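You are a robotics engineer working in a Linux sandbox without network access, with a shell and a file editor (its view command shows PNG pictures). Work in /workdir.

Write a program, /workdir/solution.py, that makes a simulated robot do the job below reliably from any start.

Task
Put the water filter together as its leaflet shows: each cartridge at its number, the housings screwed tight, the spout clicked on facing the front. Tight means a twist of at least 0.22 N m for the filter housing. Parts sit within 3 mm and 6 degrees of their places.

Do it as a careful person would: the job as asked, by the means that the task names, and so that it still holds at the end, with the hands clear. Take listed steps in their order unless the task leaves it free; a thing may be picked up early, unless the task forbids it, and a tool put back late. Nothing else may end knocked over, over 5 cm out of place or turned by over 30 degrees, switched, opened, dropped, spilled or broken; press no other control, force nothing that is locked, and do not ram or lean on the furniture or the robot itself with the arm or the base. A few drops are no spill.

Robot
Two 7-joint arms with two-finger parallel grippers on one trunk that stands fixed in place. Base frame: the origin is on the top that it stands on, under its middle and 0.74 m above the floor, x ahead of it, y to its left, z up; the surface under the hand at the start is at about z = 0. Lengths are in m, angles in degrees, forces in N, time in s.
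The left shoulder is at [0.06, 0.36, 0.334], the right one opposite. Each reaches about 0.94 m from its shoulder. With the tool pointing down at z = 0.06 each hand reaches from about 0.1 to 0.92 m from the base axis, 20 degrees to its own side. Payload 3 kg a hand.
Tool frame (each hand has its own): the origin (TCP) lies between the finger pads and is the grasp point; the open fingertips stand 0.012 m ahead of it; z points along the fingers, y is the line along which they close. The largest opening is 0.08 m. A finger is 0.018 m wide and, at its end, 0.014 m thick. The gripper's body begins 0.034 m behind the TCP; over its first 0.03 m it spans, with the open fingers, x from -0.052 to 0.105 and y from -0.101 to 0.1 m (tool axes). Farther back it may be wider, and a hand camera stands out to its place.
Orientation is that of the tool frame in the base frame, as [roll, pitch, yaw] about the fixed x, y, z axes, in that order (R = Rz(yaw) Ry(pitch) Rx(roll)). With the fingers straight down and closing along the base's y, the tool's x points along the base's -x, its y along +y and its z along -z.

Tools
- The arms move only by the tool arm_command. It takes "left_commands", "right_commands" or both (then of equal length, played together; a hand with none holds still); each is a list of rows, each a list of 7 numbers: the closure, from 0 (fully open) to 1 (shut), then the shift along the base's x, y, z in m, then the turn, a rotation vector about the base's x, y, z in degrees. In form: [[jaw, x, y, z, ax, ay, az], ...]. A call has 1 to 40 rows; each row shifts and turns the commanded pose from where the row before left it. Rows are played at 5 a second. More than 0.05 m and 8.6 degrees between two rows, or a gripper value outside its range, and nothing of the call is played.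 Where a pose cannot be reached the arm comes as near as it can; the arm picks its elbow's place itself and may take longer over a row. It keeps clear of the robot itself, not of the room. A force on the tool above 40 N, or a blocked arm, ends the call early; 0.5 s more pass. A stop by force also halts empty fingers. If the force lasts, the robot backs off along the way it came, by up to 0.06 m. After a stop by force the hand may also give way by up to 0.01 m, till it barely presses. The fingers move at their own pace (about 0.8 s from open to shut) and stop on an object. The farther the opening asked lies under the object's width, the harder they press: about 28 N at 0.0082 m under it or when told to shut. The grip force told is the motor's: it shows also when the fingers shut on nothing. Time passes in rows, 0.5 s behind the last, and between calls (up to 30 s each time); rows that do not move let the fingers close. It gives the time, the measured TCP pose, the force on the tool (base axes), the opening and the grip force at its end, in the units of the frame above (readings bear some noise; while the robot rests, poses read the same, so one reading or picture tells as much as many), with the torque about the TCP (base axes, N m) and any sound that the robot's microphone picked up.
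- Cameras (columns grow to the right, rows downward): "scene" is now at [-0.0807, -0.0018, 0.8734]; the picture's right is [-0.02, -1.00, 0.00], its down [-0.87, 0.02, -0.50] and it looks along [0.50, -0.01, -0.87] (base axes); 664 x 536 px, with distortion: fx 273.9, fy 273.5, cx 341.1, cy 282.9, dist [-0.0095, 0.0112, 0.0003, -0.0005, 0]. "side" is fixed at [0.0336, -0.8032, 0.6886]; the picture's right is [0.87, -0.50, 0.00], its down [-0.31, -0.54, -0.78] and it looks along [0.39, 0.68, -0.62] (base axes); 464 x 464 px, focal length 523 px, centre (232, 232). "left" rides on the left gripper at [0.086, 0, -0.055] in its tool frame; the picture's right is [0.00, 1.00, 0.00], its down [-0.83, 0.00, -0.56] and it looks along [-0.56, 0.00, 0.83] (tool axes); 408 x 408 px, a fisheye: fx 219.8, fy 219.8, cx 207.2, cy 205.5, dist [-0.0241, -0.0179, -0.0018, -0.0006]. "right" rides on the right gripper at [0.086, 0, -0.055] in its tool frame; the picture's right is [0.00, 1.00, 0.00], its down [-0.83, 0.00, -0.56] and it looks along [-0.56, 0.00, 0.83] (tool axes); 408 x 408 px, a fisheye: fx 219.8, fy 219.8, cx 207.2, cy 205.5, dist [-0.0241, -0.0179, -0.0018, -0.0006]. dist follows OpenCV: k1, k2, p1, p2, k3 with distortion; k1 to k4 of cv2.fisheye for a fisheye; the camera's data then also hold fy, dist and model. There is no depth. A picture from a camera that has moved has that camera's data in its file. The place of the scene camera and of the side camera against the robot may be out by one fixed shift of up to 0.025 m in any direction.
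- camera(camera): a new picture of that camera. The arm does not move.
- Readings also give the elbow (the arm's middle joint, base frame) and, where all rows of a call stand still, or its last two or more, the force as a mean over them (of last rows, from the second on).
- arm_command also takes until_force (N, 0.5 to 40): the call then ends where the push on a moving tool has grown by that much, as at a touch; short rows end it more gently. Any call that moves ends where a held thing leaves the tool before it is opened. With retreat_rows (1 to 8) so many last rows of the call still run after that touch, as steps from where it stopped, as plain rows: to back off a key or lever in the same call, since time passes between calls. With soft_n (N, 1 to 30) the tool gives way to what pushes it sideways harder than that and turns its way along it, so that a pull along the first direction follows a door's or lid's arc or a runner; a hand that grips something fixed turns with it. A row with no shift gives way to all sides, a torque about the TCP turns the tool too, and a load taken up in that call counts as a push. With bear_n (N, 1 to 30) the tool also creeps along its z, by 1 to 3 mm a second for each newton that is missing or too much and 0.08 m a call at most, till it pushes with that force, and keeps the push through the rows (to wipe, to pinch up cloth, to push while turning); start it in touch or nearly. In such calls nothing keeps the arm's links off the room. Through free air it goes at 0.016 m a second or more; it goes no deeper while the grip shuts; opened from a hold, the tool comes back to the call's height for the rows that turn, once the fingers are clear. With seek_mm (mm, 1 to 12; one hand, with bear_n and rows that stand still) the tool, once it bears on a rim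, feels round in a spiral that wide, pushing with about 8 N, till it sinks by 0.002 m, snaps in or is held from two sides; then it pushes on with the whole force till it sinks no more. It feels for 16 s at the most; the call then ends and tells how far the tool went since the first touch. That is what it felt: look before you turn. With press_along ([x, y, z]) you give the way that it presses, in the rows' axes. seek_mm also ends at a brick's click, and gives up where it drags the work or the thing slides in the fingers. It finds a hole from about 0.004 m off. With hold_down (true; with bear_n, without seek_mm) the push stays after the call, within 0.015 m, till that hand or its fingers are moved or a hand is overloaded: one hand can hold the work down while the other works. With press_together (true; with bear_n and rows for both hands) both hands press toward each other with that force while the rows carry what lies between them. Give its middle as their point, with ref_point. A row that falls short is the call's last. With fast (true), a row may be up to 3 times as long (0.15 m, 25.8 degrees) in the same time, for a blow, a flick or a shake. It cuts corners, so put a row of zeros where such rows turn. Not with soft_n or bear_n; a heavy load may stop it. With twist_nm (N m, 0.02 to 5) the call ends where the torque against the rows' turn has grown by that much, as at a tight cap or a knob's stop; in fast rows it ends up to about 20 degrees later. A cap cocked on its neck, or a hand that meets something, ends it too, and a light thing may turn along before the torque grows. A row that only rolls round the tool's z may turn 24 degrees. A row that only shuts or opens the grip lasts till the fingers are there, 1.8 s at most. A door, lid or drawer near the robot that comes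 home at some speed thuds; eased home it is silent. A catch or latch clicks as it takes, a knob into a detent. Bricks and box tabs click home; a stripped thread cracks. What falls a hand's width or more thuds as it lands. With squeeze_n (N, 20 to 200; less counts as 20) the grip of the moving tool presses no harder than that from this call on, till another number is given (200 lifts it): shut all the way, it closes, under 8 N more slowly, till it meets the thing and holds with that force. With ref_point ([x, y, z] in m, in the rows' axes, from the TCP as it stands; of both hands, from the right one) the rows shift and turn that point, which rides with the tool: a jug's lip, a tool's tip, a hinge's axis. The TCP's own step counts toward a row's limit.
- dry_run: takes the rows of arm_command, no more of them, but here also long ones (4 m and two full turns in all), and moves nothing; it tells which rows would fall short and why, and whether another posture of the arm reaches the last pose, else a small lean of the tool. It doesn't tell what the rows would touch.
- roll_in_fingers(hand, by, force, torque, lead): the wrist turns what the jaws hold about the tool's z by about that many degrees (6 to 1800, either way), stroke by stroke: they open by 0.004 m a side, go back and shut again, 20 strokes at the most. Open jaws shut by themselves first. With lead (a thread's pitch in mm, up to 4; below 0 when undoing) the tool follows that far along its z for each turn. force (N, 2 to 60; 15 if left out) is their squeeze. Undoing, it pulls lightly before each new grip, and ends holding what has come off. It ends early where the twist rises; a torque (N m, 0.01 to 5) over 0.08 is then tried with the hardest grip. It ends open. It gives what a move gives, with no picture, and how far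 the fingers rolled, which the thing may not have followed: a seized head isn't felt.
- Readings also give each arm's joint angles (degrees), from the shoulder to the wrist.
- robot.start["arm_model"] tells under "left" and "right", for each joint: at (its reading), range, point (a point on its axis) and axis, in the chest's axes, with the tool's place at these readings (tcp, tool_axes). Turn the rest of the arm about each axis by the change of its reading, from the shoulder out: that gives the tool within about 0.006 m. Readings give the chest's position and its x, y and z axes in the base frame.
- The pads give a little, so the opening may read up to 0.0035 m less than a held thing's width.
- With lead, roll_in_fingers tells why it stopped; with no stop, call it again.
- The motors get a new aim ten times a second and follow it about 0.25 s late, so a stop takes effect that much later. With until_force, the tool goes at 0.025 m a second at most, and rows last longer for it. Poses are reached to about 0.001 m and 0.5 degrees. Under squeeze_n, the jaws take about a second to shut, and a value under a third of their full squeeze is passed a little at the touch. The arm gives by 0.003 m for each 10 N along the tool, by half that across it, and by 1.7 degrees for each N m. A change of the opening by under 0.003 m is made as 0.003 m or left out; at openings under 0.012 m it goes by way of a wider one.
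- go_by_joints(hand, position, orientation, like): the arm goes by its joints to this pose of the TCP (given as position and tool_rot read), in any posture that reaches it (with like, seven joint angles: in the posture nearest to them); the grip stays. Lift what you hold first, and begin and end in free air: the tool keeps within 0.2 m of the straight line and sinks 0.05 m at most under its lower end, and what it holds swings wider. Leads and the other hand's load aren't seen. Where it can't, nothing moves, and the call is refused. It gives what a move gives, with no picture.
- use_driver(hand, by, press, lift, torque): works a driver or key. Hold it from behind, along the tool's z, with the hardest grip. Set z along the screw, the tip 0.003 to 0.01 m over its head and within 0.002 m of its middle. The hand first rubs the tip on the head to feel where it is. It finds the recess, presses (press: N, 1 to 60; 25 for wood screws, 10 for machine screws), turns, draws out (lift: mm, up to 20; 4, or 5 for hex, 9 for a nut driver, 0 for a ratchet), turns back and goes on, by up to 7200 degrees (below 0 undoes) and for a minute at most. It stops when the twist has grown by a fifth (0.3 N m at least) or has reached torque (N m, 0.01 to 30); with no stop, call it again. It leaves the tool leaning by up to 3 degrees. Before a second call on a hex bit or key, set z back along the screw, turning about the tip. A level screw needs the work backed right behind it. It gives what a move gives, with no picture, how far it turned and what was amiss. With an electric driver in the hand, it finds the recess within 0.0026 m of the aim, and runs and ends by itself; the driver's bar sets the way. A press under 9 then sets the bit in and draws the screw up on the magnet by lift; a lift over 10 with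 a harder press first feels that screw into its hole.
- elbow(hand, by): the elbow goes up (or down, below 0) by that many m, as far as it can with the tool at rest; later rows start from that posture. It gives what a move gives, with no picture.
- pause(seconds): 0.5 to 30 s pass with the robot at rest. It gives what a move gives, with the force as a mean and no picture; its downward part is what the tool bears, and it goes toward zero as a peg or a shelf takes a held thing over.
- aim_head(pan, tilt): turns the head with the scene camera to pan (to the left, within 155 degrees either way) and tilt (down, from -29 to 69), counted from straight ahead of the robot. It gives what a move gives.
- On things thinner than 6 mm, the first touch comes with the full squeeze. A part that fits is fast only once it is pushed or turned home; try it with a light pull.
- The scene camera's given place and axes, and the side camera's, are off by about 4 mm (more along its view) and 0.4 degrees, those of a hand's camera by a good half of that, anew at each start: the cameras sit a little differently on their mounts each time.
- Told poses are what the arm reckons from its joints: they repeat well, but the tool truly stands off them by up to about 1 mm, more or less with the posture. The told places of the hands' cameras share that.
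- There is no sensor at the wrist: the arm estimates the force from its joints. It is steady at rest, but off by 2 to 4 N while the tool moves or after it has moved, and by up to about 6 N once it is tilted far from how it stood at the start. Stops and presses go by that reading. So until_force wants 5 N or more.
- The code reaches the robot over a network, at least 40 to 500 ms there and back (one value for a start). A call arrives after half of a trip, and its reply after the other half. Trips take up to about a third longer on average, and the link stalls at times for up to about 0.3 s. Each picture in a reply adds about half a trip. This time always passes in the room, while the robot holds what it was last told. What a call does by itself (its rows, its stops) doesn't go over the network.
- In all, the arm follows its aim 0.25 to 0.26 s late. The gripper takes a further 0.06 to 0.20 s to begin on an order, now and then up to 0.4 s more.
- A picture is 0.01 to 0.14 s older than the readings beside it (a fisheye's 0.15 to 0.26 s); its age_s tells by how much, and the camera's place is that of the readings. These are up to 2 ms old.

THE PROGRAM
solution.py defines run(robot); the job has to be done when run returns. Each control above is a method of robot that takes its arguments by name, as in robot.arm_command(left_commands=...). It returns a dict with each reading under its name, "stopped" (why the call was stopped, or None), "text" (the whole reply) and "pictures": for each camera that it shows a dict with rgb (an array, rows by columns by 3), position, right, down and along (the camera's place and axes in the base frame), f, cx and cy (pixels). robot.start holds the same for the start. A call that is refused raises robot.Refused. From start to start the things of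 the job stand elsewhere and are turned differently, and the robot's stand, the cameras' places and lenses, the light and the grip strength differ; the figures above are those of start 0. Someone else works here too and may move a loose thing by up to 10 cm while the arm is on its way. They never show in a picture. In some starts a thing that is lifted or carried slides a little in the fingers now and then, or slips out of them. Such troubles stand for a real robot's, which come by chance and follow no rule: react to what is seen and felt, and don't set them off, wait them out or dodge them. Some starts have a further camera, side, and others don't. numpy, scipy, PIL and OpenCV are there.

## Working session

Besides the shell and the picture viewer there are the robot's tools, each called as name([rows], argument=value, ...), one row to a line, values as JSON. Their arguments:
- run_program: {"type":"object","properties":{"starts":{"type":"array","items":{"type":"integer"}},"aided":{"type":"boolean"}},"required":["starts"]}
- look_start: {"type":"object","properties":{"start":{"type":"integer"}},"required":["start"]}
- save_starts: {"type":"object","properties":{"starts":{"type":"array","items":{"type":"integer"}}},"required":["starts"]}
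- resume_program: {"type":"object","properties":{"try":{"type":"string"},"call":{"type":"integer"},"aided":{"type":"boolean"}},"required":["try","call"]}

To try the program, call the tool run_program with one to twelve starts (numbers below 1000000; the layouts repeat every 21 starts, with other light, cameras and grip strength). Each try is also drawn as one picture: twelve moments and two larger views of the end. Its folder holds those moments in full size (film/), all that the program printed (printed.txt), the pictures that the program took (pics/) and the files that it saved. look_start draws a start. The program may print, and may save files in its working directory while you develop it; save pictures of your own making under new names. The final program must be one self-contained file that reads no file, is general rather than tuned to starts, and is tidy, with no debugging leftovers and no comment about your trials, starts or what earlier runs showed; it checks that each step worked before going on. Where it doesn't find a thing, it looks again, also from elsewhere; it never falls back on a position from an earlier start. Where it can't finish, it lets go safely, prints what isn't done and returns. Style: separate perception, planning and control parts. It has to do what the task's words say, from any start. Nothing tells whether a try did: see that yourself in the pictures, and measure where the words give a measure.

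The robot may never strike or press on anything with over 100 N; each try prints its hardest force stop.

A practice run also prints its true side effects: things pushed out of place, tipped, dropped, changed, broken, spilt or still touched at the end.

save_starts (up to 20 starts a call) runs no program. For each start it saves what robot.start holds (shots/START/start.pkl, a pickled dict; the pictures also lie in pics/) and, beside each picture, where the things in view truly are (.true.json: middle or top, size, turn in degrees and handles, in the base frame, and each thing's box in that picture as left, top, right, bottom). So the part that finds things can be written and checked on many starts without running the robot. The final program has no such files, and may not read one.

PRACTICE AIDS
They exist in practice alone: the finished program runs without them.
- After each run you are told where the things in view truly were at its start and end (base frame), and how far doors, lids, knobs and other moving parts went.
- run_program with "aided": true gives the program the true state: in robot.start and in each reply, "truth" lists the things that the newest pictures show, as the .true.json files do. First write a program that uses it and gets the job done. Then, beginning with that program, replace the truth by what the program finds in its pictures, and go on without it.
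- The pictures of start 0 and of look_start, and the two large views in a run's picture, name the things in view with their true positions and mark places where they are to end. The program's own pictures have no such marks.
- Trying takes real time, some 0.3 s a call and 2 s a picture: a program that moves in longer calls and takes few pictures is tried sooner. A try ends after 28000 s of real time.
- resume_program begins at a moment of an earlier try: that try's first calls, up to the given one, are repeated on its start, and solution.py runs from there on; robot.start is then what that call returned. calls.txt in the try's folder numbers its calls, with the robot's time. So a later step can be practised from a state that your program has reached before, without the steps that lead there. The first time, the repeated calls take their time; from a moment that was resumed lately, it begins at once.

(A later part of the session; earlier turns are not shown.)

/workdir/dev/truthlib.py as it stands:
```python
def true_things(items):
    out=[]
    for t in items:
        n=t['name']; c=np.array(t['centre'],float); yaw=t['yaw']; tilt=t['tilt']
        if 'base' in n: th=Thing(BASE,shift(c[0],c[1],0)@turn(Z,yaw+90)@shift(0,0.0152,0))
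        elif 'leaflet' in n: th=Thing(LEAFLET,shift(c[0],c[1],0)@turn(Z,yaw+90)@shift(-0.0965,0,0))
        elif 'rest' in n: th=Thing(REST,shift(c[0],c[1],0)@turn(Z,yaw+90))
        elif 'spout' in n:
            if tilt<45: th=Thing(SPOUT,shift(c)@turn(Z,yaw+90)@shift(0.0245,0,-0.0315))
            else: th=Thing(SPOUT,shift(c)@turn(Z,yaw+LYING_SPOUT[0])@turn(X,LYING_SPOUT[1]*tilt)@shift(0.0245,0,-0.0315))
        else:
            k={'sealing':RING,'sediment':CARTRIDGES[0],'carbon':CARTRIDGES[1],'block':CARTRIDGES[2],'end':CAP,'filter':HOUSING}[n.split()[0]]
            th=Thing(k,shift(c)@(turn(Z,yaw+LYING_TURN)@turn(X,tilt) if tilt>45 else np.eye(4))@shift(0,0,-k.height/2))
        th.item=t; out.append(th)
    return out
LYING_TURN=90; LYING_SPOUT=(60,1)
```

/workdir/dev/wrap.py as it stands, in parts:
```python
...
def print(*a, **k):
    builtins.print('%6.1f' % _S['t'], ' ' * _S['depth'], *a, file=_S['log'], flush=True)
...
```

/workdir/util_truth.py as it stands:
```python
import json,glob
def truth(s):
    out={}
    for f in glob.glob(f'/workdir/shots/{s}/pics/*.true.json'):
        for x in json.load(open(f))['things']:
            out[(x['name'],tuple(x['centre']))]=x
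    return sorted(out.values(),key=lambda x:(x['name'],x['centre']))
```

```bash
cd /workdir && cat src/d_perception.py
```

```text
# ======================================================================================
# Perception
# ======================================================================================

LENS_LIMIT, FAR = 1.02, 1.5
WORK_AREA = Block((-0.1, -0.76, -0.01), (0.8, 0.72, 0.01))
TABLE_AROUND_BASE = Block((-0.4, -0.67, -0.01), (0.43, 0.62, 0.01))
# Hue and saturation of each colour in the plane of (red - green, green - blue), and the width in hue.
HUES = {"red": (10, 0.15, 0.33, 22), "orange": (55, 0.36, 0.48, 22), "wood": (42, 0.08, 0.2, 20),
        "green": (140, 0.15, 0.35, 30), "blue": (-130, 0.2, 0.4, 30), "glass": (-130, 0.05, 0.15, 35)}
# The saturations between which a pale colour fades out.
PALE = {"white": (0.25, 0.15), "black": (0.25, 0.15), "steel": (0.25, 0.15), "wood": (0.56, 0.44)}
CELL = 0.004
LEAST_MERIT, SURE_MERIT = 0.15, 0.25
CAMERA_SPREAD = (0.003, 0.003, 0.004, 0.4, 0.4, 0.4)
ON_TABLE = (0.03, 0.03, 1e-5, 1e-3, 1e-3, 30.0)
AT_REST = (0.005, 0.005, 1e-5, 1e-3, 1e-3, 10.0)
BASE_AT_REST = (0.002, 0.002, 1e-5, 1e-3, 1e-3, 0.5)
ON_SEAT = (0.0007, 0.0007, 0.005, 5.0, 5.0, 10.0)
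IN_HAND = (0.002, 0.0003, 0.002, 0.3, 2.0, 10.0)
RING_IN_HAND = (0.002, 0.0001, 1e-5, 4.0, 4.0, 0.1)
SLIDES = [np.eye(4), shift(0, 0, -0.005), shift(0.005, 0, 0), shift(-0.005, 0, 0), turn(Y, 8), turn(Y, -8)]
RING_SLIDES = [np.eye(4), shift(0.005, 0, 0), shift(-0.005, 0, 0), turn(Y, 12), turn(Y, -12), turn(X, 12), turn(X, -12)]
SEARCH_ORDER = [HOUSING, CAP, RING, CARTRIDGES[1], CARTRIDGES[2], CARTRIDGES[0], SPOUT]


def on_table(spots, known):
    """Which spots of the table's plane lie on the table; the first of the known things is the base."""
    x, y, _ = TABLE_AROUND_BASE.middle + (known[0].pose[:3, 3] if known else WORK_AREA.middle)
    return (np.abs(spots[..., 0] - x) < TABLE_AROUND_BASE.half[0]) & (np.abs(spots[..., 1] - y) < TABLE_AROUND_BASE.half[1])


class Camera:
    """A fisheye on a hand. Its error against the told place is a shift and a rotation vector."""

    def __init__(self, picture):
        self.focal, self.centre = np.array([picture["f"], picture["fy"]]), np.array([picture["cx"], picture["cy"]])
        self.bend = np.poly1d([value for k in picture["dist"][3::-1] for value in (k, 0)] + [1, 0])
        self.error = np.zeros(6)
        rows, columns = picture["rgb"].shape[:2]
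        offsets = (np.dstack(np.meshgrid(np.arange(columns), np.arange(rows))) - self.centre) / self.focal
        angles = np.linspace(0, 1.35, 100)
        angle = np.interp(length(offsets), self.bend(angles), angles)[..., None]
        self.rays = np.dstack([unit(offsets) * np.sin(angle), np.cos(angle)]).astype(np.float32)
        self.lit = length(offsets) < LENS_LIMIT

    def project(self, points):
        aside = np.hypot(points[..., 0], points[..., 1]) + 1e-9
        radius = self.bend(np.minimum(np.arctan2(aside, points[..., 2]), 1.35))
        return self.centre + self.focal * points[..., :2] * (radius / aside)[..., None]


class View:
    """A picture, scaled so that the bare table is of value 1, and which of its pixels the robot hides."""

    def __init__(self, picture, camera, robot_balls, things):
        self.camera = camera
        self.told = frame(picture["position"], Rotation.from_matrix(
            np.transpose([picture["right"], picture["down"], picture["along"]])).as_matrix())
        self.range = self.range_up_to(robot_balls) * camera.lit
        self.open = self.range >= FAR
        rays = camera.rays @ self.pose[:3, :3].T
        self.ground = self.pose[:3, 3] + rays * self.pose[2, 3] / np.maximum(-rays[..., 2:], 1e-3)
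        self.rgb = self.balanced(picture["rgb"].astype(np.float32) + 2, things)
        self.shares = {}

    @property
    def pose(self):
        return self.told @ shift(self.camera.error[:3]) @ turn(self.camera.error[3:])

    def project(self, points):
        return self.camera.project(carry(inverse(self.pose), points))

    @staticmethod
    def sample(image, pixels):
        flat = pixels.reshape(-1, pixels.shape[-2], 2).astype(np.float32)
        values = cv2.remap(image.astype(np.float32, copy=False), flat, None, cv2.INTER_LINEAR)
        return values.reshape(pixels.shape[:-1] + image.shape[2:])

    def range_up_to(self, balls):
        """For each pixel, how far the line of sight runs before it meets one of the balls."""
        middles = carry(inverse(self.pose), balls[:, :3])
        ahead = (middles[:, 2] > -balls[:, 3]) & (length(middles) > balls[:, 3] + 0.02)
        middles, radii = middles[ahead].astype(np.float32), balls[ahead, 3].astype(np.float32)
        met = self.camera.rays[::2, ::2] @ unit(middles).T > np.cos(np.arcsin(radii / length(middles)) + 0.02)
        coarse = np.where(met, length(middles) - radii / 2, FAR).min(-1)
        return cv2.resize(coarse, self.camera.lit.shape[::-1], interpolation=cv2.INTER_NEAREST)

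    def shows(self, points, others):
        """Which of the points neither the robot nor one of the other things hides."""
        ways = self.pose[:3, 3] - points
        shown = self.sample(self.range, self.project(points)) > length(ways)
        rays = points + unit(ways) * np.minimum(np.linspace(0.005, 0.16, 24)[:, None], length(ways))[..., None]
        for other in others:
            if shown.any() and length(points - other.middle).min() < 0.2 + other.kind.radius:
                shown[shown] = other.distance(rays[:, shown]).min(0) > 0.0015
        return shown

    def covered(self, things, margin=3):
        mask = np.zeros(self.open.shape, np.uint8)
        for thing in things:
            corners = cv2.convexHull(self.project(carry(thing.pose, thing.kind.skin)).round().astype(np.int32))
            cv2.fillConvexPoly(mask, corners, 1)
            cv2.polylines(mask, [corners], True, 1, 2 * margin)
        return mask > 0

    def balanced(self, rgb, things):
        small = np.s_[1::4, 1::4]
        bare = on_table(self.ground[small], things) & (self.open & ~self.covered(things))[small]
        colours = cv2.blur(rgb, (4, 4))[small]
        table = typical = np.median(colours[bare if bare.sum() > 100 else self.open[small]], axis=0)
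        for tolerance in (0.35, 0.25, 0.2):
            ratio = np.log(colours / table)
            plain = (bare & (np.abs(ratio.mean(-1)) < tolerance) & (np.ptp(ratio, axis=-1) < 0.15))[..., None]
            sums = cv2.GaussianBlur(np.dstack([colours * plain, plain]).astype(np.float32), (0, 0), 7)
            table = (sums[..., :3] + 0.02 * typical) / (sums[..., 3:] + 0.02)
        return rgb / cv2.resize(table.astype(np.float32), rgb.shape[1::-1])

    def share(self, colour):
        """For each pixel, from 0 to 1, how much it looks like that colour."""
        if colour not in self.shares:
            rgb = cv2.GaussianBlur(self.rgb, (0, 0), 0.7)
            red, green, blue = np.moveaxis(rgb / np.maximum(rgb.max(-1, keepdims=True), 0.5), -1, 0)
            saturation, brightness = np.hypot(red - green, green - blue), rgb.mean(-1)
            if colour in HUES:
                hue, faint, full, width = HUES[colour]
                off = (np.degrees(np.arctan2(green - blue, red - green)) - hue + 180) % 360 - 180
                share = ramp(saturation, faint, full) * np.exp(-(off / width) ** 4)
            elif colour == "steel":
                disc = cv2.getStructuringElement(cv2.MORPH_ELLIPSE, (5, 5))
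                contrast = ramp(cv2.morphologyEx(np.log(brightness), cv2.MORPH_GRADIENT, disc), 0.12, 0.4)
                sheen = np.maximum(ramp(cv2.blur(red - blue, (3, 3)), 0.02, 0.06), ramp(brightness, 1.15, 1.4))
                share = (contrast + sheen) / 2
            else:
                share = ramp(brightness, *((1.05, 1.5) if colour == "white" else (0.75, 0.5)))
            self.shares[colour] = share * ramp(saturation, *PALE[colour]) if colour in PALE else share
        return self.shares[colour]

    def evidence(self, colour, known):
        """The share of a colour and a mask of the pixels that known things cannot account for, as two channels."""
        alike = [thing for thing in known if colour in PALE or thing.kind is LEAFLET
                 or thing.kind is not BASE and any(colour == shown for shown, _, _ in thing.kind.colours)]
        usable = self.open & on_table(self.ground, known) if colour in PALE else self.open | (self.share(colour) > 0.5)
        usable &= ~self.covered(alike)
        return np.dstack([self.share(colour) * usable, usable]).astype(np.float32)


def colour_score(thing, views, known):
    """How well the colours at a thing's place bear it out, and how much of it is in sight of the best view."""
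    score, weights, sight = 0.0, 1e-6, np.zeros(len(views))
    for colour, points, weight in thing.kind.colours:
        placed = carry(thing.pose, points)
        found = np.array([view.shows(placed, known) @ view.sample(view.evidence(colour, known), view.project(placed))
                          for view in views]) / len(placed)
        score += weight * found[:, 0].sum()
        weights += max(weight, 0) * found[:, 1].sum()
        sight += max(weight, 0) * found[:, 1]
    return score / weights, sight.max() / thing.kind.weight


def visible_edges(thing, view, others):
    """Points on the edges that a thing shows in a view, with their tangents, outward directions and tones."""
    edges, eye = thing.kind.edges, carry(inverse(thing.pose), view.pose[:3, 3])
    sight, tangents, radii = edges["point"] - eye, edges["tangent"], edges["radius"][:, None]
    square = sight - tangents * np.sum(sight * tangents, axis=1, keepdims=True)
    sine = np.minimum(radii / (length(square)[:, None] + 1e-9), 1)
    outward = unit(np.cross(sight, tangents)) * edges["side"][:, None]
    points = edges["point"] + radii * (outward * np.sqrt(1 - sine ** 2) - unit(square) * sine)
    sight, depths = unit(points - eye), np.geomspace(0.002, 0.11, 12)[:, None, None]
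    beside = points + 0.0008 * outward
    free = nearest_surface(thing.kind.solids, beside - sight * depths[3:]).min(0) > -0.0003
    alone = nearest_surface(thing.kind.solids, beside + sight * np.vstack([depths, 0 * depths[:1]])).min(0) > 0
    shown = free & (alone | ~edges["silhouette"]) & (sine[:, 0] < 0.9)
    points = carry(thing.pose, points)
    if shown.any():
        shown[shown] = view.shows(points[shown], others)
    turned = thing.pose[:3, :3].T
    return points[shown], tangents[shown] @ turned, outward[shown] @ turned, edges["tone"][shown]


def edge_offsets(view, pixels, normals, tones, reach):
    """How far along its normal each edge lies from where it was expected, in pixels, and how clear it is."""
    offsets = np.arange(-round(2 * reach) - 4, round(2 * reach) + 5) / 2
    sideways = normals[:, ::-1] * (1, -1)
    spots = pixels[:, None] + normals[:, None] * offsets[:, None]
    colours = np.mean([view.sample(view.rgb, spots + sideways[:, None] * side) for side in (-1, 0, 1)], axis=0)
    changes = (colours[:, :-2] - colours[:, 2:]) / (0.4 + 0.6 * colours[:, 1:-1].mean(-1, keepdims=True))
    changes = cv2.GaussianBlur(changes, (5, 1), 1.0)
    either_way = np.hypot(changes.mean(-1), 1.5 * (changes[..., 0] - changes[..., 2]))
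    falls = np.where(tones.any(1)[:, None], np.einsum("nkc,nc->nk", changes, tones), either_way)
    before, here, after, offsets = falls[:, :-2], falls[:, 1:-1], falls[:, 2:], offsets[2:-2]
    peaks = np.where((here >= before) & (here > after), np.sqrt(ramp(here, 0.015, 0.3)), 0)
    best = np.arange(len(pixels)), np.argmax(peaks * np.exp(-0.7 * (offsets / reach) ** 2), axis=1)
    between = 0.5 * (before - after)[best] / np.minimum((before - 2 * here + after)[best], -1e-9)
    return offsets[best[1]] + 0.5 * np.clip(between, -1, 1), ramp(peaks[best], 0.1, 0.55)


def fit(thing, views, others, spread, doubt=0.005, pivot=None, camera=None):
    """Moves a thing until its edges match the pictures, and tells the share of them that do.

    `spread` is how freely it may shift along and turn about the pivot's axes, `doubt` how far off it may be at first.
    With `camera`, that camera's error is adjusted as well.
    """
    thing, start, moved, support = Thing(thing.kind, thing.pose), thing.pose, np.zeros(6), 0.0
    pivot = shift(thing.middle) if pivot is None else pivot
    axes, stiffness = pivot[:3, :3], 1 / np.r_[spread, CAMERA_SPREAD] ** 2
    for narrowing in (1, 1, 0.7, 0.5, 0.35, 0.25, 0.15, 0.1):
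        rows, misses, weights = [], [], []
        for view in views:
            points, tangents, outward, tones = visible_edges(thing, view, others)
            if not len(points):
                continue
            pixels, eye = view.project(points), view.pose
            slopes = np.stack([view.project(points + 1e-5 * axis) - pixels for axis in np.eye(3)], -1) / 1e-5
            normals = unit(np.einsum("npx,nx->np", slopes, tangents))[:, ::-1] * (1, -1)
            pulls = np.einsum("np,npx->nx", normals, slopes)
            signs = np.sign(np.sum(pulls * outward, axis=1, keepdims=True))
            normals, pulls = normals * signs, pulls * signs
            reach = np.clip(narrowing * doubt * np.median(length(pulls)), 1.8, 16)
            offsets, clarity = edge_offsets(view, pixels, normals, tones, reach)
            of_thing = [pulls @ axes, np.radians(np.cross(points - carry(pivot, moved[:3]), pulls) @ axes)]
            of_camera = np.c_[-pulls @ eye[:3, :3], -np.radians(np.cross(points - eye[:3, 3], pulls) @ eye[:3, :3])]
            rows.append(np.hstack(of_thing + [of_camera * (view.camera is camera)]))
            misses.append(offsets)
            weights.append(np.c_[clarity, np.full(len(points), reach)])
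        if not rows:
            break
        rows, misses, (clarity, reach) = np.vstack(rows), np.concatenate(misses), np.vstack(weights).T
        so_far, change = np.r_[moved, camera.error if camera else np.zeros(6)], np.zeros(12)
        for scale in (0.8, 0.5, 0.35):
            trust = clarity / (1 + ((misses - rows @ change) / (scale * reach)) ** 2) ** 2
            change = np.linalg.solve(rows.T @ (rows * trust[:, None]) + np.diag(stiffness),
                                     rows.T @ (trust * misses) - stiffness * so_far)
        moved += change[:6]
        thing.pose = pivot @ shift(moved[:3]) @ turn(moved[3:]) @ inverse(pivot) @ start
        if camera:
            camera.error = camera.error + change[6:]
        support = np.sum(clarity * np.exp(-((misses - rows @ change) / 1.2) ** 2)) / max(len(misses), 24)
    return thing, support


class Sweep:
    """Searches a part of the table for things, by the colours that the views show at their would-be places."""

    def __init__(self, views, middle=None, radius=None):
        low, high = WORK_AREA.middle - WORK_AREA.half, WORK_AREA.middle + WORK_AREA.half
        if middle is not None:
            low, high = np.maximum(low, middle - radius - 0.07), np.minimum(high, middle + radius + 0.07)
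        self.views, self.pixels = views, {}
        self.spots = np.stack(np.meshgrid(*(np.arange(low[i], high[i], CELL) for i in (0, 1)), [0.0], indexing="ij"), -1)[:, :, 0]
        self.wanted = np.ones(self.spots.shape[:2], bool) if middle is None else length((self.spots - middle)[..., :2]) < radius

    def layer(self, level, evidence):
        """The evidence of all views together on one level plane."""
        if level not in self.pixels:
            self.pixels[level] = [view.project(self.spots + level * CELL * Z).astype(np.float32) for view in self.views]
        return sum(view.sample(image, pixels) for view, image, pixels in zip(self.views, evidence, self.pixels[level]))

    def scores(self, kind, stances, known):
        """For each stance and spot, how well the colours agree with a thing of that kind there."""
        evidence = {colour: [view.evidence(colour, known) for view in self.views] for colour, _, _ in kind.colours}
        layers, maps, (rows, columns), margin = {}, [], self.wanted.shape, 65
        for stance in stances:
            found, seen = np.zeros((2, rows, columns), np.float32)
            for colour, points, weight in kind.colours:
                for i, j, level in np.round(carry(stance, points) / CELL).astype(int) + (margin, margin, 0):
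                    if (colour, level) not in layers:
                        layers[colour, level] = np.pad(np.moveaxis(self.layer(level, evidence[colour]), -1, 0),
                                                       ((0, 0), (margin, margin), (margin, margin)))
                    window = layers[colour, level][:, i:i + rows, j:j + columns] / len(points)
                    found += weight * window[0]
                    seen += max(weight, 0) * window[1]
            maps.append(found / np.maximum(seen, 0.7 * kind.weight * np.sqrt(len(self.views))))
        return np.array(maps)

    def guesses(self, kind, stances, known, count):
        """The likeliest poses of a thing of that kind, no two of them alike."""
        scores = self.scores(kind, stances, known) * (self.wanted & on_table(self.spots, known))
        for index in np.argsort(-scores.max(0), axis=None)[:400]:
            i, j = np.unravel_index(index, self.wanted.shape)
            best = np.argmax(scores[:, i, j])
            if scores[best, i, j] > 0.15:
                guess = Thing(kind, shift(self.spots[i, j]) @ stances[best])
                scores[:, max(i - 3, 0):i + 4, max(j - 3, 0):j + 4] = 0
                if is_possible(guess, known):
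                    yield guess
                    count -= 1
            if not count:
                return

    def find(self, kind, known, expected=None):
        """The thing of that kind that the views bear out best, or None. An expected one is given some preference."""
        count = 4 if kind.colours[0][0] in PALE else 2
        guesses = [guess for stances in stances_of(kind) for guess in self.guesses(kind, stances, known, count)]
        guesses += [twin for guess in guesses for twin in reversed_twins(guess)]
        found = [judged(guess, self.views, known, ON_TABLE, 0.008) for guess in guesses]
        if best_of(found):
            found += [judged(guess, self.views, known, ON_TABLE, 0.004) for guess in nudged(best_of(found))]
        if expected:
            merit, thing = judged(expected, self.views, known, ON_TABLE, 0.004)
            found.append((1.5 * merit, thing))
        return best_of(found)


def stances_of(kind):
    """Groups of poses, with the middle over the origin, in which a thing may rest."""
    def spun(pose, yaws):
        return [turn(Z, yaw) @ pose for yaw in yaws]

    if kind is RING:
        return [[shift(0, 0, floor)] for floor in (REST_TOP, 0, DECK)]
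    if kind is CAP:
        return [[np.eye(4)], [shift(0, 0, DECK)]]
    if kind in (BASE, LEAFLET):
        return [spun(np.eye(4), range(-30, 31, 3))]
    if kind is REST:
        return [spun(np.eye(4), range(-90, 90, 4))]
    if kind is SPOUT:
        return [spun(pose, range(0, 360, 12)) for pose in [np.eye(4)] + LYING_SPOUTS]
    return [[np.eye(4)], spun(shift(0, 0, kind.radius) @ turn(Y, 90) @ shift(-kind.middle), range(0, 360, 12))]


def reversed_twins(thing):
    """A lying housing looks much the same from either end."""
    if thing.kind is HOUSING and thing.lean > 45:
        return [Thing(HOUSING, shift(thing.middle) @ turn(Z, 180) @ shift(-thing.middle) @ thing.pose)]
    return []


def nudged(thing):
    """Other starts for a fit, which may otherwise hang on a highlight or a shadow."""
    return [Thing(thing.kind, shift(0.005 * spoke) @ thing.pose) for spoke in ring_of(4)]


def is_possible(thing, known):
    """Whether a thing would be clear of the known ones, with something to rest on."""
    points = carry(thing.pose, thing.kind.colours[0][1])
    if thing.kind is not LEAFLET and nearest_surface(known + POST, points).min() < -0.003:
        return False
    floor = carry(thing.pose, thing.kind.skin)[:, 2].min()
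    return floor < 0.01 or any(other.distance(thing.middle[None] * (1, 1, 0) + floor * Z)[0] < 0.008
                               for other in known if other.kind in (BASE, REST))


def judged(guess, views, known, spread, doubt, pivot=None):
    """The merit of a guess once it is fitted, from 0 to 1, and the fitted thing.

    Colour helps to search the table for a grey thing but says little from close by; there its edges count twice.
    """
    thing, support = fit(guess, views, known, spread, doubt, pivot)
    if spread is not ON_TABLE and thing.kind.colours[0][0] in PALE:
        return support ** 2, thing
    score, sight = colour_score(thing, views, known)
    return max(score, 0) * support * ramp(sight, 0.1, 0.4), thing


def best_of(judgements, least=LEAST_MERIT):
    merit, thing = max(judgements, key=lambda pair: pair[0], default=(0.0, None))
    return thing if merit > least else None


def find_in_hand(load, tool, view):
    """A held part's pose in the tool's frame, as the hand's own camera shows it, or None."""
    if load.kind is RING:
        slides, spread, pivot = RING_SLIDES, RING_IN_HAND, tool @ shift(load.middle * (1, 0, 1))
    else:
        foot, axis = load.pose[:3, 3], unit(load.pose[:3, 2] * (1, 0, 1))
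        slides, spread = SLIDES + ([] if load.kind.symmetric else [turn(Z, 10), turn(Z, -10)]), IN_HAND
        pivot = tool @ frame(foot - axis * (foot @ axis), np.c_[np.cross(Y, axis), Y, axis])
    found = [judged(Thing(load.kind, pivot @ slide @ inverse(pivot) @ tool @ load.pose), [view], [], spread, 0.003, pivot)
             for slide in slides]
    thing = best_of(found + [(1.3 * found[0][0], found[0][1])])
    return thing and Thing(load.kind, inverse(tool) @ thing.pose)


class Scene:
    """What stands on the table, as far as the pictures have shown it."""

    def __init__(self):
        self.base, self.fixtures, self.loose, self.filled = None, [], [], []

    def place_of(self, seat):
        return self.base.pose @ seat.pose

    def mounted(self, but=None):
        return [Thing(seat.kind, self.place_of(seat)) for seat in self.filled if seat is not but]

    def things(self, but=None):
        if not self.base:
            return []
        return [thing for thing in [self.base] + self.fixtures + self.loose if thing is not but] + self.mounted(but)

    def find_fixtures(self, views):
        sweep = Sweep(views)
        base = sweep.find(BASE, [], self.base)
        leaflet = base and sweep.find(LEAFLET, [base])
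        if not leaflet:
            raise Lost("the base and its leaflet were not seen")
        self.base, self.fixtures = base, [leaflet]

    def calibrate(self, camera, views):
        """Finds how a camera sits on its hand, from views of the base from several sides."""
        for doubt in (0.008, 0.003):
            self.base, _ = fit(self.base, views, self.mounted(), ON_TABLE, doubt, camera=camera)

    def find_parts(self, views, held):
        """Looks for all parts that are neither mounted nor held; the colourful ones first, since they are the surest."""
        self.find_fixtures(views)
        sweep, self.loose = Sweep(views), []
        self.fixtures += filter(None, [sweep.find(REST, self.things())])
        wanted = [seat.kind for seat in SEATS if seat not in self.filled]
        for kind in held:
            wanted.remove(kind)
        for kind in sorted(wanted, key=SEARCH_ORDER.index):
            self.loose += filter(None, [sweep.find(kind, self.things())])

    def track(self, part, view):
        """Brings a loose part's pose up to date, and forgets the part if it is nowhere near."""
        others = self.things(but=part)
        found = (best_of([judged(guess, [view], others, AT_REST, 0.004) for guess in [part] + nudged(part)], SURE_MERIT)
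                 or Sweep([view], part.middle, 0.13).find(part.kind, others, part))
        if not found:
            self.loose.remove(part)
            raise Lost(f"the {part.kind.name} is no longer where it was")
        part.pose = found.pose

    def track_neighbours(self, middle, view, held=()):
        """Follows the loose parts around a place if they have plainly left their spots."""
        for part in self.loose:
            others = self.things(but=part) + list(held)
            if length(part.middle - middle) < 0.25:
                score, sight = colour_score(part, [view], others)
                if sight > 0.6 and score < 0.15:
                    found = Sweep([view], part.middle, 0.13).find(part.kind, others, part)
                    part.pose = found.pose if found else part.pose

    def track_base(self, view, held=()):
        base, support = fit(self.base, [view], self.things(but=self.base) + list(held), BASE_AT_REST, 0.003)
        if support < 0.35:
            raise Lost("the base is not where it was")
        self.base = base

    def inspect(self, seat, view):
        """The part on a seat, with its pose in the seat's frame, or None if there is none."""
        place = self.place_of(seat)
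        guesses = [Thing(seat.kind, place @ stance) for stance in stances_on(seat)]
        thing = best_of([judged(guess, [view], self.things(but=seat), ON_SEAT, 0.003) for guess in guesses])
        return thing and Thing(seat.kind, inverse(place) @ thing.pose)


def stances_on(seat):
    """Poses, in a seat's frame, in which a part may have come to rest on it."""
    if seat.kind is RING:
        cocked = shift(0, 0, 0.0095) @ turn(Y, 20) @ shift(-RING.middle)
        return [np.eye(4), shift(0, 0, NECK_TOP - DECK)] + [turn(Z, yaw) @ cocked for yaw in range(0, 360, 45)]
    return [shift(0, 0, height) @ turn(Z, yaw) for height in (0, 0.006, 0.012) for yaw in (0, 8, -8)]
```

```bash
cd /workdir && cat dev/events.sh dev/brief.sh dev/calls.sh dev/plan_test.py; dev/events.sh runs/026_start* | cut -c1-260; ls runs | tail -20; ls dev
```

```text
#!/bin/bash
# setbacks and outcomes only
for r in "$@"; do echo "== $r"; grep -E "^ *[0-9.]+ +((ring|cartridge|cap|housing) [123]|spout|Stopped|Not done|Clearing up|The water)[:  ]|Traceback|Error|heard.*(thud|crack)" $r/log.txt | grep -v "^ *[0-9.]* *[>=]" | sed -E "s/ +/ /g; s/stopped( in row [0-9]+)? \((left|right) hand\): //; s/; the commanded.*//; s/^( [0-9.]+) \. (#[0-9]+).*(thud|crack).*/\1 \2 \3/" | cut -c1-${W:-150}; done
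#!/bin/bash
# the log without the single calls, but with stops
grep -vE '^ *[0-9.]+ +\. #' "$1/log.txt" | sed -E 's/ q \[[^]]*\]//; s/ +/ /g' | grep -vE "> (pick_up|insert|secure|lower)|track_base" | cut -c1-${2:-170}
#!/bin/bash
# calls.sh run t0 t1 [width]
awk -v a=$2 -v b=$3 '$1>=a && $1<=b' $1/log.txt | grep -vE "cam [lr]" | sed -E "s/ +/ /g; s/STOP stopped in row/STOP/; s/\(right hand\): |\(left hand\): //; s/ q \[[^]]*\]//; s/the force on the tool changed by as much as was asked.*/force/; s/; the commanded pose.*//; s/\[ /[/g; s/ \]/]/g; s/'//g; s/(-?0\. )+0\.\]/0]/; s/true tilt/tt/" | cut -c1-${4:-190}
# offline check of the planner on the true layouts
import os
exec(open('/workdir/dev/offline.py').read())
class FH:
    def __init__(s,n,start): s.arm=Arm(n,start); s.load=None; s.gap=0.05; s.name=n
def sh(a): return '<%s %s tilt %.0f yaw %.0f c%.0f>' % (a.hand[0], (a.tool[:3, 3] * 1e3).round(), angle_between(-a.tool[:3, 2], Z) * np.sign(a.tool[2, 0] + 1e-9), heading(-a.tool[:2, 0]), a.cost)
for st in sys.argv[1:]:
    start=pickle.load(open(f'/workdir/shots/{st}/start.pkl','rb')); T=true_things(truth(st))
    sc=Scene(); sc.base=[t for t in T if t.kind is BASE][0]; sc.fixtures=[t for t in T if t.kind in (LEAFLET,REST)]; sc.loose=[t for t in T if t.kind not in (BASE,LEAFLET,REST)]
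    H={n:FH(n,start) for n in HANDS}; P=Planner(sc,H)
    for n in HANDS: H[n].joints=P.parking[n]
    print('== layout',st,len(sc.loose))
    for seat in SEATS:
        t0=time.time(); line=[]
        try:
            for k in range(5):
                r=P.next_pick(seat); h=H[r.hand]
                for n in HANDS:
                    if n!=r.hand: H[n].joints=P.parking[n]
                n1=len(P.route(r.hand,r.joints)); h.joints=r.joints; sc.loose.remove(r.part); h.load=Thing(r.part.kind,inverse(r.grip.tool))
                p,seated=P.next_place(r.hand,seat); n2=len(P.route(r.hand,p.joints)); h.joints=p.joints; h.load=None
                line.append('%s%s %s%d -> %s%d'%(r.part.kind.name,' LYING' if r.part.lean>45 else '',sh(r),n1,sh(p),n2))
                if seated: break
                sc.loose.append(Thing(r.part.kind,shift(p.target[:3,3]) if r.part.kind.symmetric else p.target)); line.append('STAGED')
            sc.filled.append(seat)
            if seat.kind is HOUSING:
                r,s=P.screwing(carry(sc.place_of(seat),0.094*Z),0.063); line.append('screw %s %d'%(sh(r),s))
        except Setback as e: line.append('FAIL %s'%e); sc.filled.append(seat); [setattr(h,'load',None) for h in H.values()]
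        print('  ',seat.name,'%.1fs'%(time.time()-t0),' | '.join(line),flush=True)
== runs/026_start1
 159.6 ring 2: the part is not on its seat
 171.8 #107 thud
 237.8 ring 3: no ring is within reach
 595.0 . #380 arm r 10 x [ 0. -0. 150. 0. 0. 0.] -> [ 314.5 -122.2 240.7] [-179.8 0. -104.9] F [ 0.6 -0.1 -1.5] Mz -0.07 gap 23.8 0.0 STOP the held th
 595.0 housing 1: the right hand was stopped: the held thing left the tool
 959.1 spout: no spout is within reach
 970.2 spout: no spout is within reach
 993.8 spout: no spout is within reach
1014.5 spout: no spout is within reach
1034.6 spout: no spout is within reach
1051.9 spout: no spout is within reach
1074.5 spout: no spout is within reach
1095.3 spout: no spout is within reach
1115.5 spout: no spout is within reach
1131.6 spout: no spout is within reach
1131.6 Stopped: spout could not be fitted
1141.3 Not done: spout
== runs/026_start2
 776.9 housing 3: no housing is within reach
 798.8 housing 3: no housing is within reach
 826.4 housing 3: no housing is within reach
 853.0 housing 3: no housing is within reach
 874.9 housing 3: no housing is within reach
 903.9 housing 3: no housing is within reach
 930.9 housing 3: no housing is within reach
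 958.4 housing 3: no housing is within reach
 980.7 housing 3: no housing is within reach
1006.3 housing 3: no housing is within reach
1006.3 Stopped: housing 3 could not be fitted
1021.3 Not done: housing 3, spout
== runs/026_start3
 511.7 cap 3: go_by_joints was refused: it found no way there; nothing moved
 520.4 cap 3: go_by_joints was refused: it found no way there; nothing moved
 529.3 cap 3: go_by_joints was refused: it found no way there; nothing moved
 568.7 cap 3: there is no clear way for the left arm
 568.7 cap 3: there is no clear way for the left arm
 593.7 cap 3: go_by_joints was refused: it found no way there; nothing moved
 824.4 housing 2: the base is not where it was
1152.1 The water filter is put together.
== runs/026_start4
 82.3 . #37 arm l 10 x [ -0. -0. 150. 0. 0. 0.] -> [432.4 168.4 181.2] [179.9 0.1 135. ] F [-0.9 -0.2 -0.7] Mz -0.04 gap 0.0 0.2 STOP the held thing l
 82.3 ring 1: the left hand was stopped: the held thing left the tool
 182.9 ring 2: the fingers did not get down beside the ring
 204.8 ring 2: the fingers did not get down beside the ring
 279.5 ring 3: the fingers did not get down beside the ring
 291.3 ring 3: the left hand was stopped: the force on the tool passed its limit at 49 N (the readings are from after the stop)
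 589.2 cap 3: go_by_joints was refused: it found no way there; nothing moved
 596.9 cap 3: go_by_joints was refused: it found no way there; nothing moved
 607.2 cap 3: go_by_joints was refused: it found no way there; nothing moved
 647.2 cap 3: go_by_joints was refused: it found no way there; nothing moved
 654.3 cap 3: go_by_joints was refused: it found no way there; nothing moved
 666.0 cap 3: go_by_joints was refused: it found no way there; nothing moved
 704.8 cap 3: go_by_joints was refused: it found no way there; nothing moved
 712.4 cap 3: go_by_joints was refused: it found no way there; nothing moved
 722.5 cap 3: go_by_joints was refused: it found no way there; nothing moved
 758.5 cap 3: go_by_joints was refused: it found no way there; nothing moved
 758.5 Stopped: cap 3 could not be fitted
 761.9 Not done: cap 3, housing 1, housing 2, housing 3, spout
== runs/026_start5
 192.0 ring 3: the part is not on its seat
 544.2 cap 3: the left hand fell short
 781.8 housing 2: the part is not on its seat
 785.0 . #489 go_ r -> [ 521.6 -420.4 372.4] [ 179.9 -30. -160. ] F [-1.9 0.8 0.3] Mz -0.01 gap 0.0 31.8 STOP the held thing left the tool
 785.0 housing 2: the right arm was stopped: the held thing left the tool
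 797.4 housing 2: no housing is within reach
 835.8 housing 2: the spout has moved
 864.8 housing 2: no housing is within reach
 882.0 housing 2: no housing is within reach
 904.9 housing 2: no housing is within reach
 927.3 housing 2: no housing is within reach
 948.5 housing 2: no housing is within reach
 974.7 housing 2: no housing is within reach
 974.7 Stopped: housing 2 could not be fitted
 986.9 Not done: housing 2, housing 3, spout
== runs/026_start6
 213.2 . #139 go_ l -> [407.7 250. 241.7] [179.8 -0.4 139.6] F [1.1 2.6 0.8] Mz 0.15 gap 0.0 30.9 STOP the held thing left the tool
 213.2 cartridge 1: the left arm was stopped: the held thing left the tool
 226.1 cartridge 1: no cartridge 1 is within reach
 248.6 cartridge 1: no cartridge 1 is within reach
 278.3 cartridge 1: no cartridge 1 is within reach
 303.1 cartridge 1: no cartridge 1 is within reach
 334.9 cartridge 1: no cartridge 1 is within reach
 360.8 cartridge 1: no cartridge 1 is within reach
 393.3 cartridge 1: no cartridge 1 is within reach
 419.0 cartridge 1: no cartridge 1 is within reach
 452.7 cartridge 1: no cartridge 1 is within reach
 452.7 Stopped: cartridge 1 could not be fitted
 467.1 Not done: cartridge 1, cartridge 2, cartridge 3, cap 1, cap 2, cap 3, housing 1, housing 2, housing 3, spout
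022_start4
022_start5
022_start7
022_start9
023_start0
023_start1
023_start5
024_start0
024_start1
024_start5
026_start1
026_start2
026_start3
026_start4
026_start5
026_start6
027_start5
028_start5
029_start5
030_start5
an10.py
an10b.py
brief.sh
calls.sh
e1.py
e10.py
e11.py
e12.py
e13.py
e14.py
e15.py
e2.py
e3.py
e4.py
e5.py
e6.py
e7.py
e8.py
e9.py
eval_hand.py
eval_survey.py
events.sh
kin.py
lib0.py
moves.py
offline.py
only_survey.py
p1.py
p2.py
plan_test.py
rec.py
replay.py
sub.py
t1.py
truthlib.py
vis.py
wrap.py
x1.py
```

```bash
cd /workdir && cat dev/rec.py dev/offline.py; dev/brief.sh runs/026_start1 200 | tail -32
```

```text
exec(open('/workdir/dev/offline.py').read())
KINDS={k.name:k for k in [BASE,LEAFLET,REST,RING,CAP,HOUSING,SPOUT]+CARTRIDGES}
NAMES={'ring':'sealing','cartridge 1':'sediment','cartridge 2':'carbon','cartridge 3':'block','cap':'end cap','housing':'housing','spout':'spout','base':'base','rest':'rest','leaflet':'leaflet'}
def centre(t):
    if t.kind is SPOUT: return carry(t.pose,np.array([-0.0245,0,0.0315]))
    if t.kind is BASE: return carry(t.pose,np.array([0,-0.0152,0.03]))
    if t.kind is LEAFLET: return carry(t.pose,np.array([0.0965,0,0.133]))
    return t.middle
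class Run:
        s.path=path; s.record,s.looks=pickle.load(open(path+'/record.pkl','rb'))
        s.cams={h:Camera(s.record[0][2]['pictures'][h]) for h in HANDS}
        for l in s.looks: s.cams[l['hand']].error=l['error']
        s.by={l['index']:l for l in s.looks}
    def un(s,ts): return [Thing(KINDS[n],p.copy()) for n,p in ts]
    def scene(s,i):
        l=s.by[i]; sc=Scene(); b=s.un(l['base']); sc.base=b[0] if b else None
        sc.fixtures=s.un(l['fixtures']); sc.loose=s.un(l['loose']); sc.filled=[SEATS[k] for k in l['filled']]; return sc
    def held(s,i): return s.un(s.by[i]['held'])
    def raw(s,i): return s.record[i][2]['pictures'][s.by[i]['hand']]
    def view(s,i):
        l=s.by[i]; v=View(s.raw(i),s.cams[l['hand']],l['body'],s.scene(i).things()+s.held(i)); v.index=i; return v
    def truth(s,i): return s.record[i][2].get('truth') or []
    def tagged(s,word,survey=None): return [l['index'] for l in s.looks if l['stack'] and word in l['stack'][-1] and survey in (None,l['survey'])]
    def err(s,t,idx):
        c=[x for i in np.atleast_1d(idx) for x in s.truth(i) if NAMES[t.kind.name] in x['name']]
        if not c: return np.full(3,np.nan),None
        x=min(c,key=lambda x:length(np.array(x['centre'])-centre(t))); return (centre(t)-x['centre'])*1e3,x
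def sheet(ims,cols=3,name='v/a.png'):
    h=max(i.shape[0] for i in ims); w=max(i.shape[1] for i in ims); rows=-(-len(ims)//cols); out=np.zeros((rows*h,cols*w,3),np.uint8)
    for k,i in enumerate(ims): out[k//cols*h:k//cols*h+i.shape[0],k%cols*w:k%cols*w+i.shape[1]]=i
    cv2.imwrite('/workdir/'+name,out[...,::-1])
def label(im,text): im=np.ascontiguousarray(im); cv2.putText(im,text,(3,14),0,0.45,(0,255,255),1,cv2.LINE_AA); return im
import pickle,sys,time,glob,os
sys.path.insert(0,'/workdir'); sys.path.insert(0,'/workdir/dev')
from util_truth import truth
for f in sorted(glob.glob('/workdir/src/[a-z]_*.py')): exec(compile(open(f).read(),f,'exec'))
exec(open('/workdir/dev/truthlib.py').read())
np.set_printoptions(precision=3,suppress=True,linewidth=170)
def all_balls(start,reading,hand):
    out=[]
    for h in HANDS:
        arm=Arm(h,start); m,r=arm.placed_balls(reading[h+'_joint angles'],np.zeros((0,4)))
        out.append(np.c_[m[0],r])
        T=frame(reading[h+'_position'],Rotation.from_euler('xyz',reading[h+'_tool_rot'],degrees=True).as_matrix())
        b=np.vstack([HAND_BALLS,finger_balls(reading[h+'_finger_gap'])]); out.append(np.c_[carry(T,b[:,:3]),b[:,3]])
        out.append(STAND_BALLS+(*arm.shoulder[:2],0,0))
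    return np.vstack(out+[POST_BALLS])
def load_run(path):
    D=pickle.load(open(path+'/shots.pkl','rb')); things=true_things(D['truth']); cams={}
    for s in D['shots']:
        cam=cams.setdefault(s['hand'],Camera(s['picture']))
        s['view']=View(s['picture'],cam,all_balls(D['start'],s['reading'],s['hand']),[t for t in things if t.kind in (BASE,LEAFLET)] if s['tag']!='survey' else [])
    return D['shots'],things,cams
def draw(view,things,others=(),scale=3,box=None,raw=None):
    im=(np.clip(view.rgb*100,0,255)).astype(np.uint8) if raw is None else raw.copy(); im[~view.open]//=2
    im=cv2.resize(im,None,fx=scale,fy=scale,interpolation=cv2.INTER_CUBIC)
    for t in things:
        p=visible_edges(t,view,[o for o in others if o is not t and o.kind is not t.kind or length(o.middle-t.middle)>0.02])[0]
        if len(p):
            for q in (view.project(p)+0.5)*scale-0.5: cv2.circle(im,(int(round(q[0]*4)),int(round(q[1]*4))),4,(255,255,0),-1,cv2.LINE_AA,2)
    if box is not None:
        c=(view.project(box[0])*scale).astype(int); h=box[1]*scale; im=np.pad(im,((h,h),(h,h),(0,0))); c=np.clip(c,0,408*scale); im=im[c[1]:c[1]+2*h,c[0]:c[0]+2*h]
    return np.ascontiguousarray(im)
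import vis
def residuals(thing,views,others,reach=2.5):
    """per edge-sample residual in mm (outward positive) using groups"""
    out=[]
    for v in views:
        points,tangents,outward,tones=visible_edges(thing,v,others)
        if not len(points): continue
        pixels=v.project(points); sl=np.stack([v.project(points+1e-5*a)-pixels for a in np.eye(3)],-1)/1e-5
        n=unit(np.einsum("npx,nx->np",sl,tangents))[:,::-1]*(1,-1); pulls=np.einsum("np,npx->nx",n,sl); sg=np.sign(np.sum(pulls*outward,1,keepdims=True)); n=n*sg; pulls=pulls*sg
        o,c=edge_offsets(v,pixels,n,tones,reach)
        out.append(np.c_[o/np.sum(pulls*outward,1)*1e3,c,o])
    return np.vstack(out) if out else np.zeros((0,3))
def with_edges(kind,edges):
    k=copy.copy(kind); k.edges=edges; return k
 leaflet at [543.2 224. 132.5] lean 0.0 yaw 2.9 | err [-94.8 -6. -0.5] true tilt 0 yaw 3.0
 rest at [377.2 332.1 9. ] lean 0.0 yaw -0.2 | err [ 0.2 -0.9 0. ] true tilt 0 yaw 0.0
 spout at [450.6 34.7 12.8] lean 94.0 yaw 127.2 | err [-1.4 -1.3 2.8] true tilt 95 yaw 7.0 (6.8s)
1074.5 spout: no spout is within reach
1074.5 > recover 
1074.5 > survey 
1095.3 = find_parts 
 base at [318.9 106.9 30. ] lean 0.0 yaw -0.0
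 leaflet at [541.5 222.4 132.5] lean 0.0 yaw 3.0 | err [-96.5 -7.6 -0.5] true tilt 0 yaw 3.0
 rest at [377.8 331.4 9. ] lean 0.0 yaw -0.4 | err [ 0.8 -1.6 0. ] true tilt 0 yaw 0.0
 spout at [450.9 35. 12.8] lean 94.0 yaw 129.0 | err [-1.1 -1. 2.8] true tilt 95 yaw 7.0 (5.8s)
1095.3 spout: no spout is within reach
1095.3 > recover 
1095.3 > survey 
1115.5 = find_parts 
 base at [319.6 107.4 30. ] lean 0.0 yaw -0.1 | err [-0.4 0.4 0. ] true tilt 0 yaw 0.0
 leaflet at [543.1 224.6 132.5] lean 0.0 yaw 2.9 | err [-94.9 -5.4 -0.5] true tilt 0 yaw 3.0
 rest at [376.6 335. 9. ] lean 0.0 yaw -0.5 | err [-0.4 2. -0. ] true tilt 0 yaw 0.0
 spout at [449.7 37.1 12.8] lean 94.0 yaw 128.0 | err [-2.3 1.1 2.8] true tilt 95 yaw 7.0 (6.5s)
1115.5 spout: no spout is within reach
1115.5 > recover 
1115.5 > survey 
1131.6 = find_parts 
 base at [320.4 106.7 30. ] lean 0.0 yaw -0.3 | err [ 0.4 -0.3 0. ] true tilt 0 yaw 0.0
 leaflet at [542.1 224.2 132.5] lean 0.0 yaw 3.0 | err [-95.9 -5.8 -0.5] true tilt 0 yaw 3.0
 rest at [377.5 334.5 9. ] lean 0.0 yaw -0.0 | err [ 0.5 1.5 -0. ] true tilt 0 yaw 0.0
 spout at [449.9 36.1 12.8] lean 94.0 yaw 128.2 | err [-2.1 0.1 2.8] true tilt 95 yaw 7.0 (6.7s)
1131.6 spout: no spout is within reach
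1131.6 > recover 
1131.6 Stopped: spout could not be fitted
1131.6 > finish 
1141.3 Not done: spout
```

```bash
cd /workdir && dev/brief.sh runs/026_start2 200 | sed -n '1,30p;' ; dev/brief.sh runs/026_start2 200 | tail -22;  dev/brief.sh runs/026_start6 200 | tail -24
```

```text
 3.2 > complete ring 1
 3.2 > survey 
 19.6 = calibrate [ 0.4 0.3 -5.8 -1.9 -0.8 -2.9] (0.3s)
 36.1 = calibrate [-0.9 -1.1 3.5 -1.7 -0. 0.9] (0.3s)
 36.1 = find_parts 
 base at [269.7 6.9 30. ] lean 0.0 yaw 0.1 | err [-0.3 -0.1 0. ] true tilt 0 yaw 0.0
 leaflet at [504.4 4.5 132.5] lean 0.0 yaw -0.3 | err [-95.6 0.5 -0.5] true tilt 0 yaw 0.0
 rest at [256.7 245.7 9. ] lean 0.0 yaw -11.4 | err [0.7 0.7 0. ] true tilt 0 yaw -11.0
 housing at [ 340.4 -215.2 26. ] lean 90.0 | err [-0.6 -0.2 -0. ] true tilt 90
 housing at [ 438.5 -156. 52. ] lean 0.0 | err [-0.5 0. 0. ] true tilt 0
 housing at [ 240.3 -272.7 52. ] lean 0.0 | err [-0.7 -0.7 0. ] true tilt 0
 cap at [ 153.7 -118.2 7. ] lean 0.0 | err [-0.3 -0.2 -0. ] true tilt 0
 cap at [ 82.6 -118.8 7. ] lean 0.0 | err [-0.4 0.2 -0. ] true tilt 0
 cap at [ 261.4 -360.2 7. ] lean 0.0 | err [-1.6 -0.2 -0. ] true tilt 0
 ring at [326.9 231.6 20.5] lean 0.0 | err [-0.1 0.6 -0.5] true tilt 0
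 ring at [256.2 245.7 20.5] lean 0.0 | err [ 0.2 0.7 -0.5] true tilt 0
 ring at [185.3 259.8 20.5] lean 0.0 | err [-0.7 0.8 -0.5] true tilt 0
 cartridge 2 at [253.6 353.9 47.5] lean 0.0 | err [ 0.6 0.9 -0.5] true tilt 0
 cartridge 3 at [410. 416.2 47.5] lean 0.0 | err [-0. 0.2 -0.5] true tilt 0
 cartridge 1 at [474.2 326.1 47.5] lean 0.0 | err [ 0.2 0.1 -0.5] true tilt 0
 spout at [408.5 -35.3 12.8] lean 94.0 yaw -3.9 | err [-0.5 0.7 2.8] true tilt 95 yaw -125.0 (43.5s)
 36.1 = next_pick <right [343.6 214.9 30.5] tilt -0 yaw 45 cost 327> (5.9s)
 71.4 = track ring at [327.7 231.6 20.5] lean 0.0 | err [ 0.7 0.6 -0.5] true tilt 0 (0.2s)
 74.8 = track ring at [327.3 231. 20.5] lean 0.0 | err [ 0.3 -0. -0.5] true tilt 0 (0.2s)
 86.9 = check_load in tool [-0.1 23.5 11.1] [1.7 0.9] ring at [327.4 230.6 170.9] lean 1.7 | err [-0.6 0.6 -0.1] true tilt 0 (0.1s)
 86.9 = next_place <right [292.5 106.2 77.2] tilt 2 yaw 75 cost 179> True (0.1s)
 89.1 = check_load in tool [ 0.6 23.5 10.9] [2. 0.4] ring at [269.3 110.8 172.4] lean 0.5 | err [-0.7 -0.2 -0.6] true tilt 2 (0.1s)
 92.1 = check_load in tool [ 0.8 23.5 10.7] [1.1 0.1] ring at [270.2 111.7 82.9] lean 0.9 | err [-0.8 -0.3 -0.1] true tilt 2 (0.1s)
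 96.7 = inspect off [0.2 0.1 5.4] ring at [270.8 111.8 45.9] lean 16.6 | err [ 0.8 -0.2 -1.1] true tilt 13 (0.2s)
 96.7 > smooth ring 1
 958.4 > recover 
 958.4 > survey 
 980.7 = find_parts 
 base at [269.2 6.7 30. ] lean 0.0 yaw 0.2 | err [ 0.2 -0.3 0. ] true tilt 0 yaw 0.0
 leaflet at [503.9 3.7 132.5] lean 0.0 yaw -0.1 | err [-96.1 -0.3 -0.5] true tilt 0 yaw 0.0
 rest at [255.7 245. 9. ] lean 0.0 yaw -12.0 | err [ 0.7 -1. 0. ] true tilt 0 yaw -11.0
 housing at [ 340. -215.5 26. ] lean 90.0 | err [-1. -0.5 -0. ] true tilt 90
 spout at [413.6 -36.9 12.8] lean 94.0 yaw -2.3 | err [ 4.6 -0.9 2.8] true tilt 95 yaw -125.0 (7.5s)
 980.7 housing 3: no housing is within reach
 980.7 > recover 
 980.7 > survey 
1006.3 = find_parts 
 base at [269.1 6.2 30. ] lean 0.0 yaw 0.1 | err [ 0.1 -0.8 0. ] true tilt 0 yaw 0.0
 leaflet at [505. 3.1 132.5] lean 0.0 yaw -0.1 | err [-95. -0.9 -0.5] true tilt 0 yaw 0.0
 rest at [254.8 244.7 9. ] lean 0.0 yaw -11.3 | err [-0.2 -1.3 0. ] true tilt 0 yaw -11.0
 housing at [ 340. -215.9 26. ] lean 90.0 | err [-1. -0.9 0. ] true tilt 90
 spout at [408.2 -36.8 12.8] lean 94.0 yaw -3.1 | err [-0.8 -0.8 2.8] true tilt 95 yaw -125.0 (7.6s)
1006.3 housing 3: no housing is within reach
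1006.3 > recover 
1006.3 Stopped: housing 3 could not be fitted
1006.3 > finish 
1021.3 Not done: housing 3, spout
 cartridge 3 at [343.8 401.5 47.5] lean 0.0 | err [-0.2 0.5 -0.5] true tilt 0
 cartridge 1 at [742.8 501.1 16.8] lean 90.0 | err [ 1.8 2.1 -0.2] true tilt 90
 spout at [464.9 -42.6 12.8] lean 94.0 yaw 9.3 | err [-2.1 1.4 2.8] true tilt 95 yaw -112.0 (13.6s)
 419.0 cartridge 1: no cartridge 1 is within reach
 419.0 > recover 
 419.0 > survey 
 452.7 = find_parts 
 base at [319.7 7.1 30. ] lean 0.0 yaw -0.1 | err [-0.3 0.1 -0. ] true tilt 0 yaw 0.0
 leaflet at [554.5 103.6 132.5] lean 0.0 yaw -2.6
 rest at [417.8 239.2 9. ] lean 0.0 yaw 4.3 | err [-0.2 0.2 0. ] true tilt 0 yaw 5.0
 housing at [ 364.1 -285.1 52. ] lean 0.0 | err [-0.9 -0.1 0. ] true tilt 0
 housing at [ 461. -211.3 26. ] lean 90.0 | err [ 0. 0.7 -0. ] true tilt 90
 housing at [ 231.3 -231.4 52. ] lean 0.0 | err [-0.7 0.6 -0. ] true tilt 0
 cap at [ 497.3 -353. 7. ] lean 0.0 | err [-0.7 -1. -0. ] true tilt 0
 cap at [ 414. -381.2 7. ] lean 0.0 | err [-1. -1.2 -0. ] true tilt 0
 cap at [ 636.3 -157. 7. ] lean 0.0 | err [1.3 0. 0. ] true tilt 0
 cartridge 2 at [234.6 316.6 47.5] lean 0.0 | err [ 0.6 0.6 -0.5] true tilt 0
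 cartridge 3 at [344. 401.1 47.5] lean 0.0 | err [ 0. 0.1 -0.5] true tilt 0
 spout at [465.6 -42.7 12.8] lean 94.0 yaw 9.7 | err [-1.4 1.3 2.8] true tilt 95 yaw -112.0 (12.2s)
 452.7 cartridge 1: no cartridge 1 is within reach
 452.7 > recover 
 452.7 Stopped: cartridge 1 could not be fitted
 452.7 > finish 
 467.1 Not done: cartridge 1, cartridge 2, cartridge 3, cap 1, cap 2, cap 3, housing 1, housing 2, housing 3, spout
```

```bash
cd /workdir && ls runs/026_start1 runs/026_start1/film | head -40; python - <<'E'
from PIL import Image
import glob
for r in (1,2,6):
    print(sorted(glob.glob(f'runs/026_start{r}/film/*'))[-3:])
E
```

```text
runs/026_start1:
calls.txt
film
film.png
log.txt
pics
printed.txt
record.pkl
solution.py

runs/026_start1/film:
00_0s.png
01_67s.png
02_90s.png
03_130s.png
04_191s.png
05_287s.png
06_357s.png
07_497s.png
08_695s.png
09_907s.png
10_1005s.png
11_1141s.png
['runs/026_start1/film/09_907s.png', 'runs/026_start1/film/10_1005s.png', 'runs/026_start1/film/11_1141s.png']
['runs/026_start2/film/09_791s.png', 'runs/026_start2/film/10_892s.png', 'runs/026_start2/film/11_1021s.png']
['runs/026_start6/film/09_325s.png', 'runs/026_start6/film/10_413s.png', 'runs/026_start6/film/11_467s.png']
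```

```bash
cd /workdir && python - <<'E'
from PIL import Image
ims=[Image.open(p) for p in ['runs/026_start1/film/11_1141s.png','runs/026_start2/film/11_1021s.png','runs/026_start6/film/11_467s.png']]
print([i.size for i in ims])
w,h=ims[0].size
o=Image.new('RGB',(w*2,h*2))
for k,i in enumerate(ims): o.paste(i,(k%2*w,k//2*h))
o.save('v/a.png')
E
```

```text
[(640, 400), (640, 400), (640, 400)]
```

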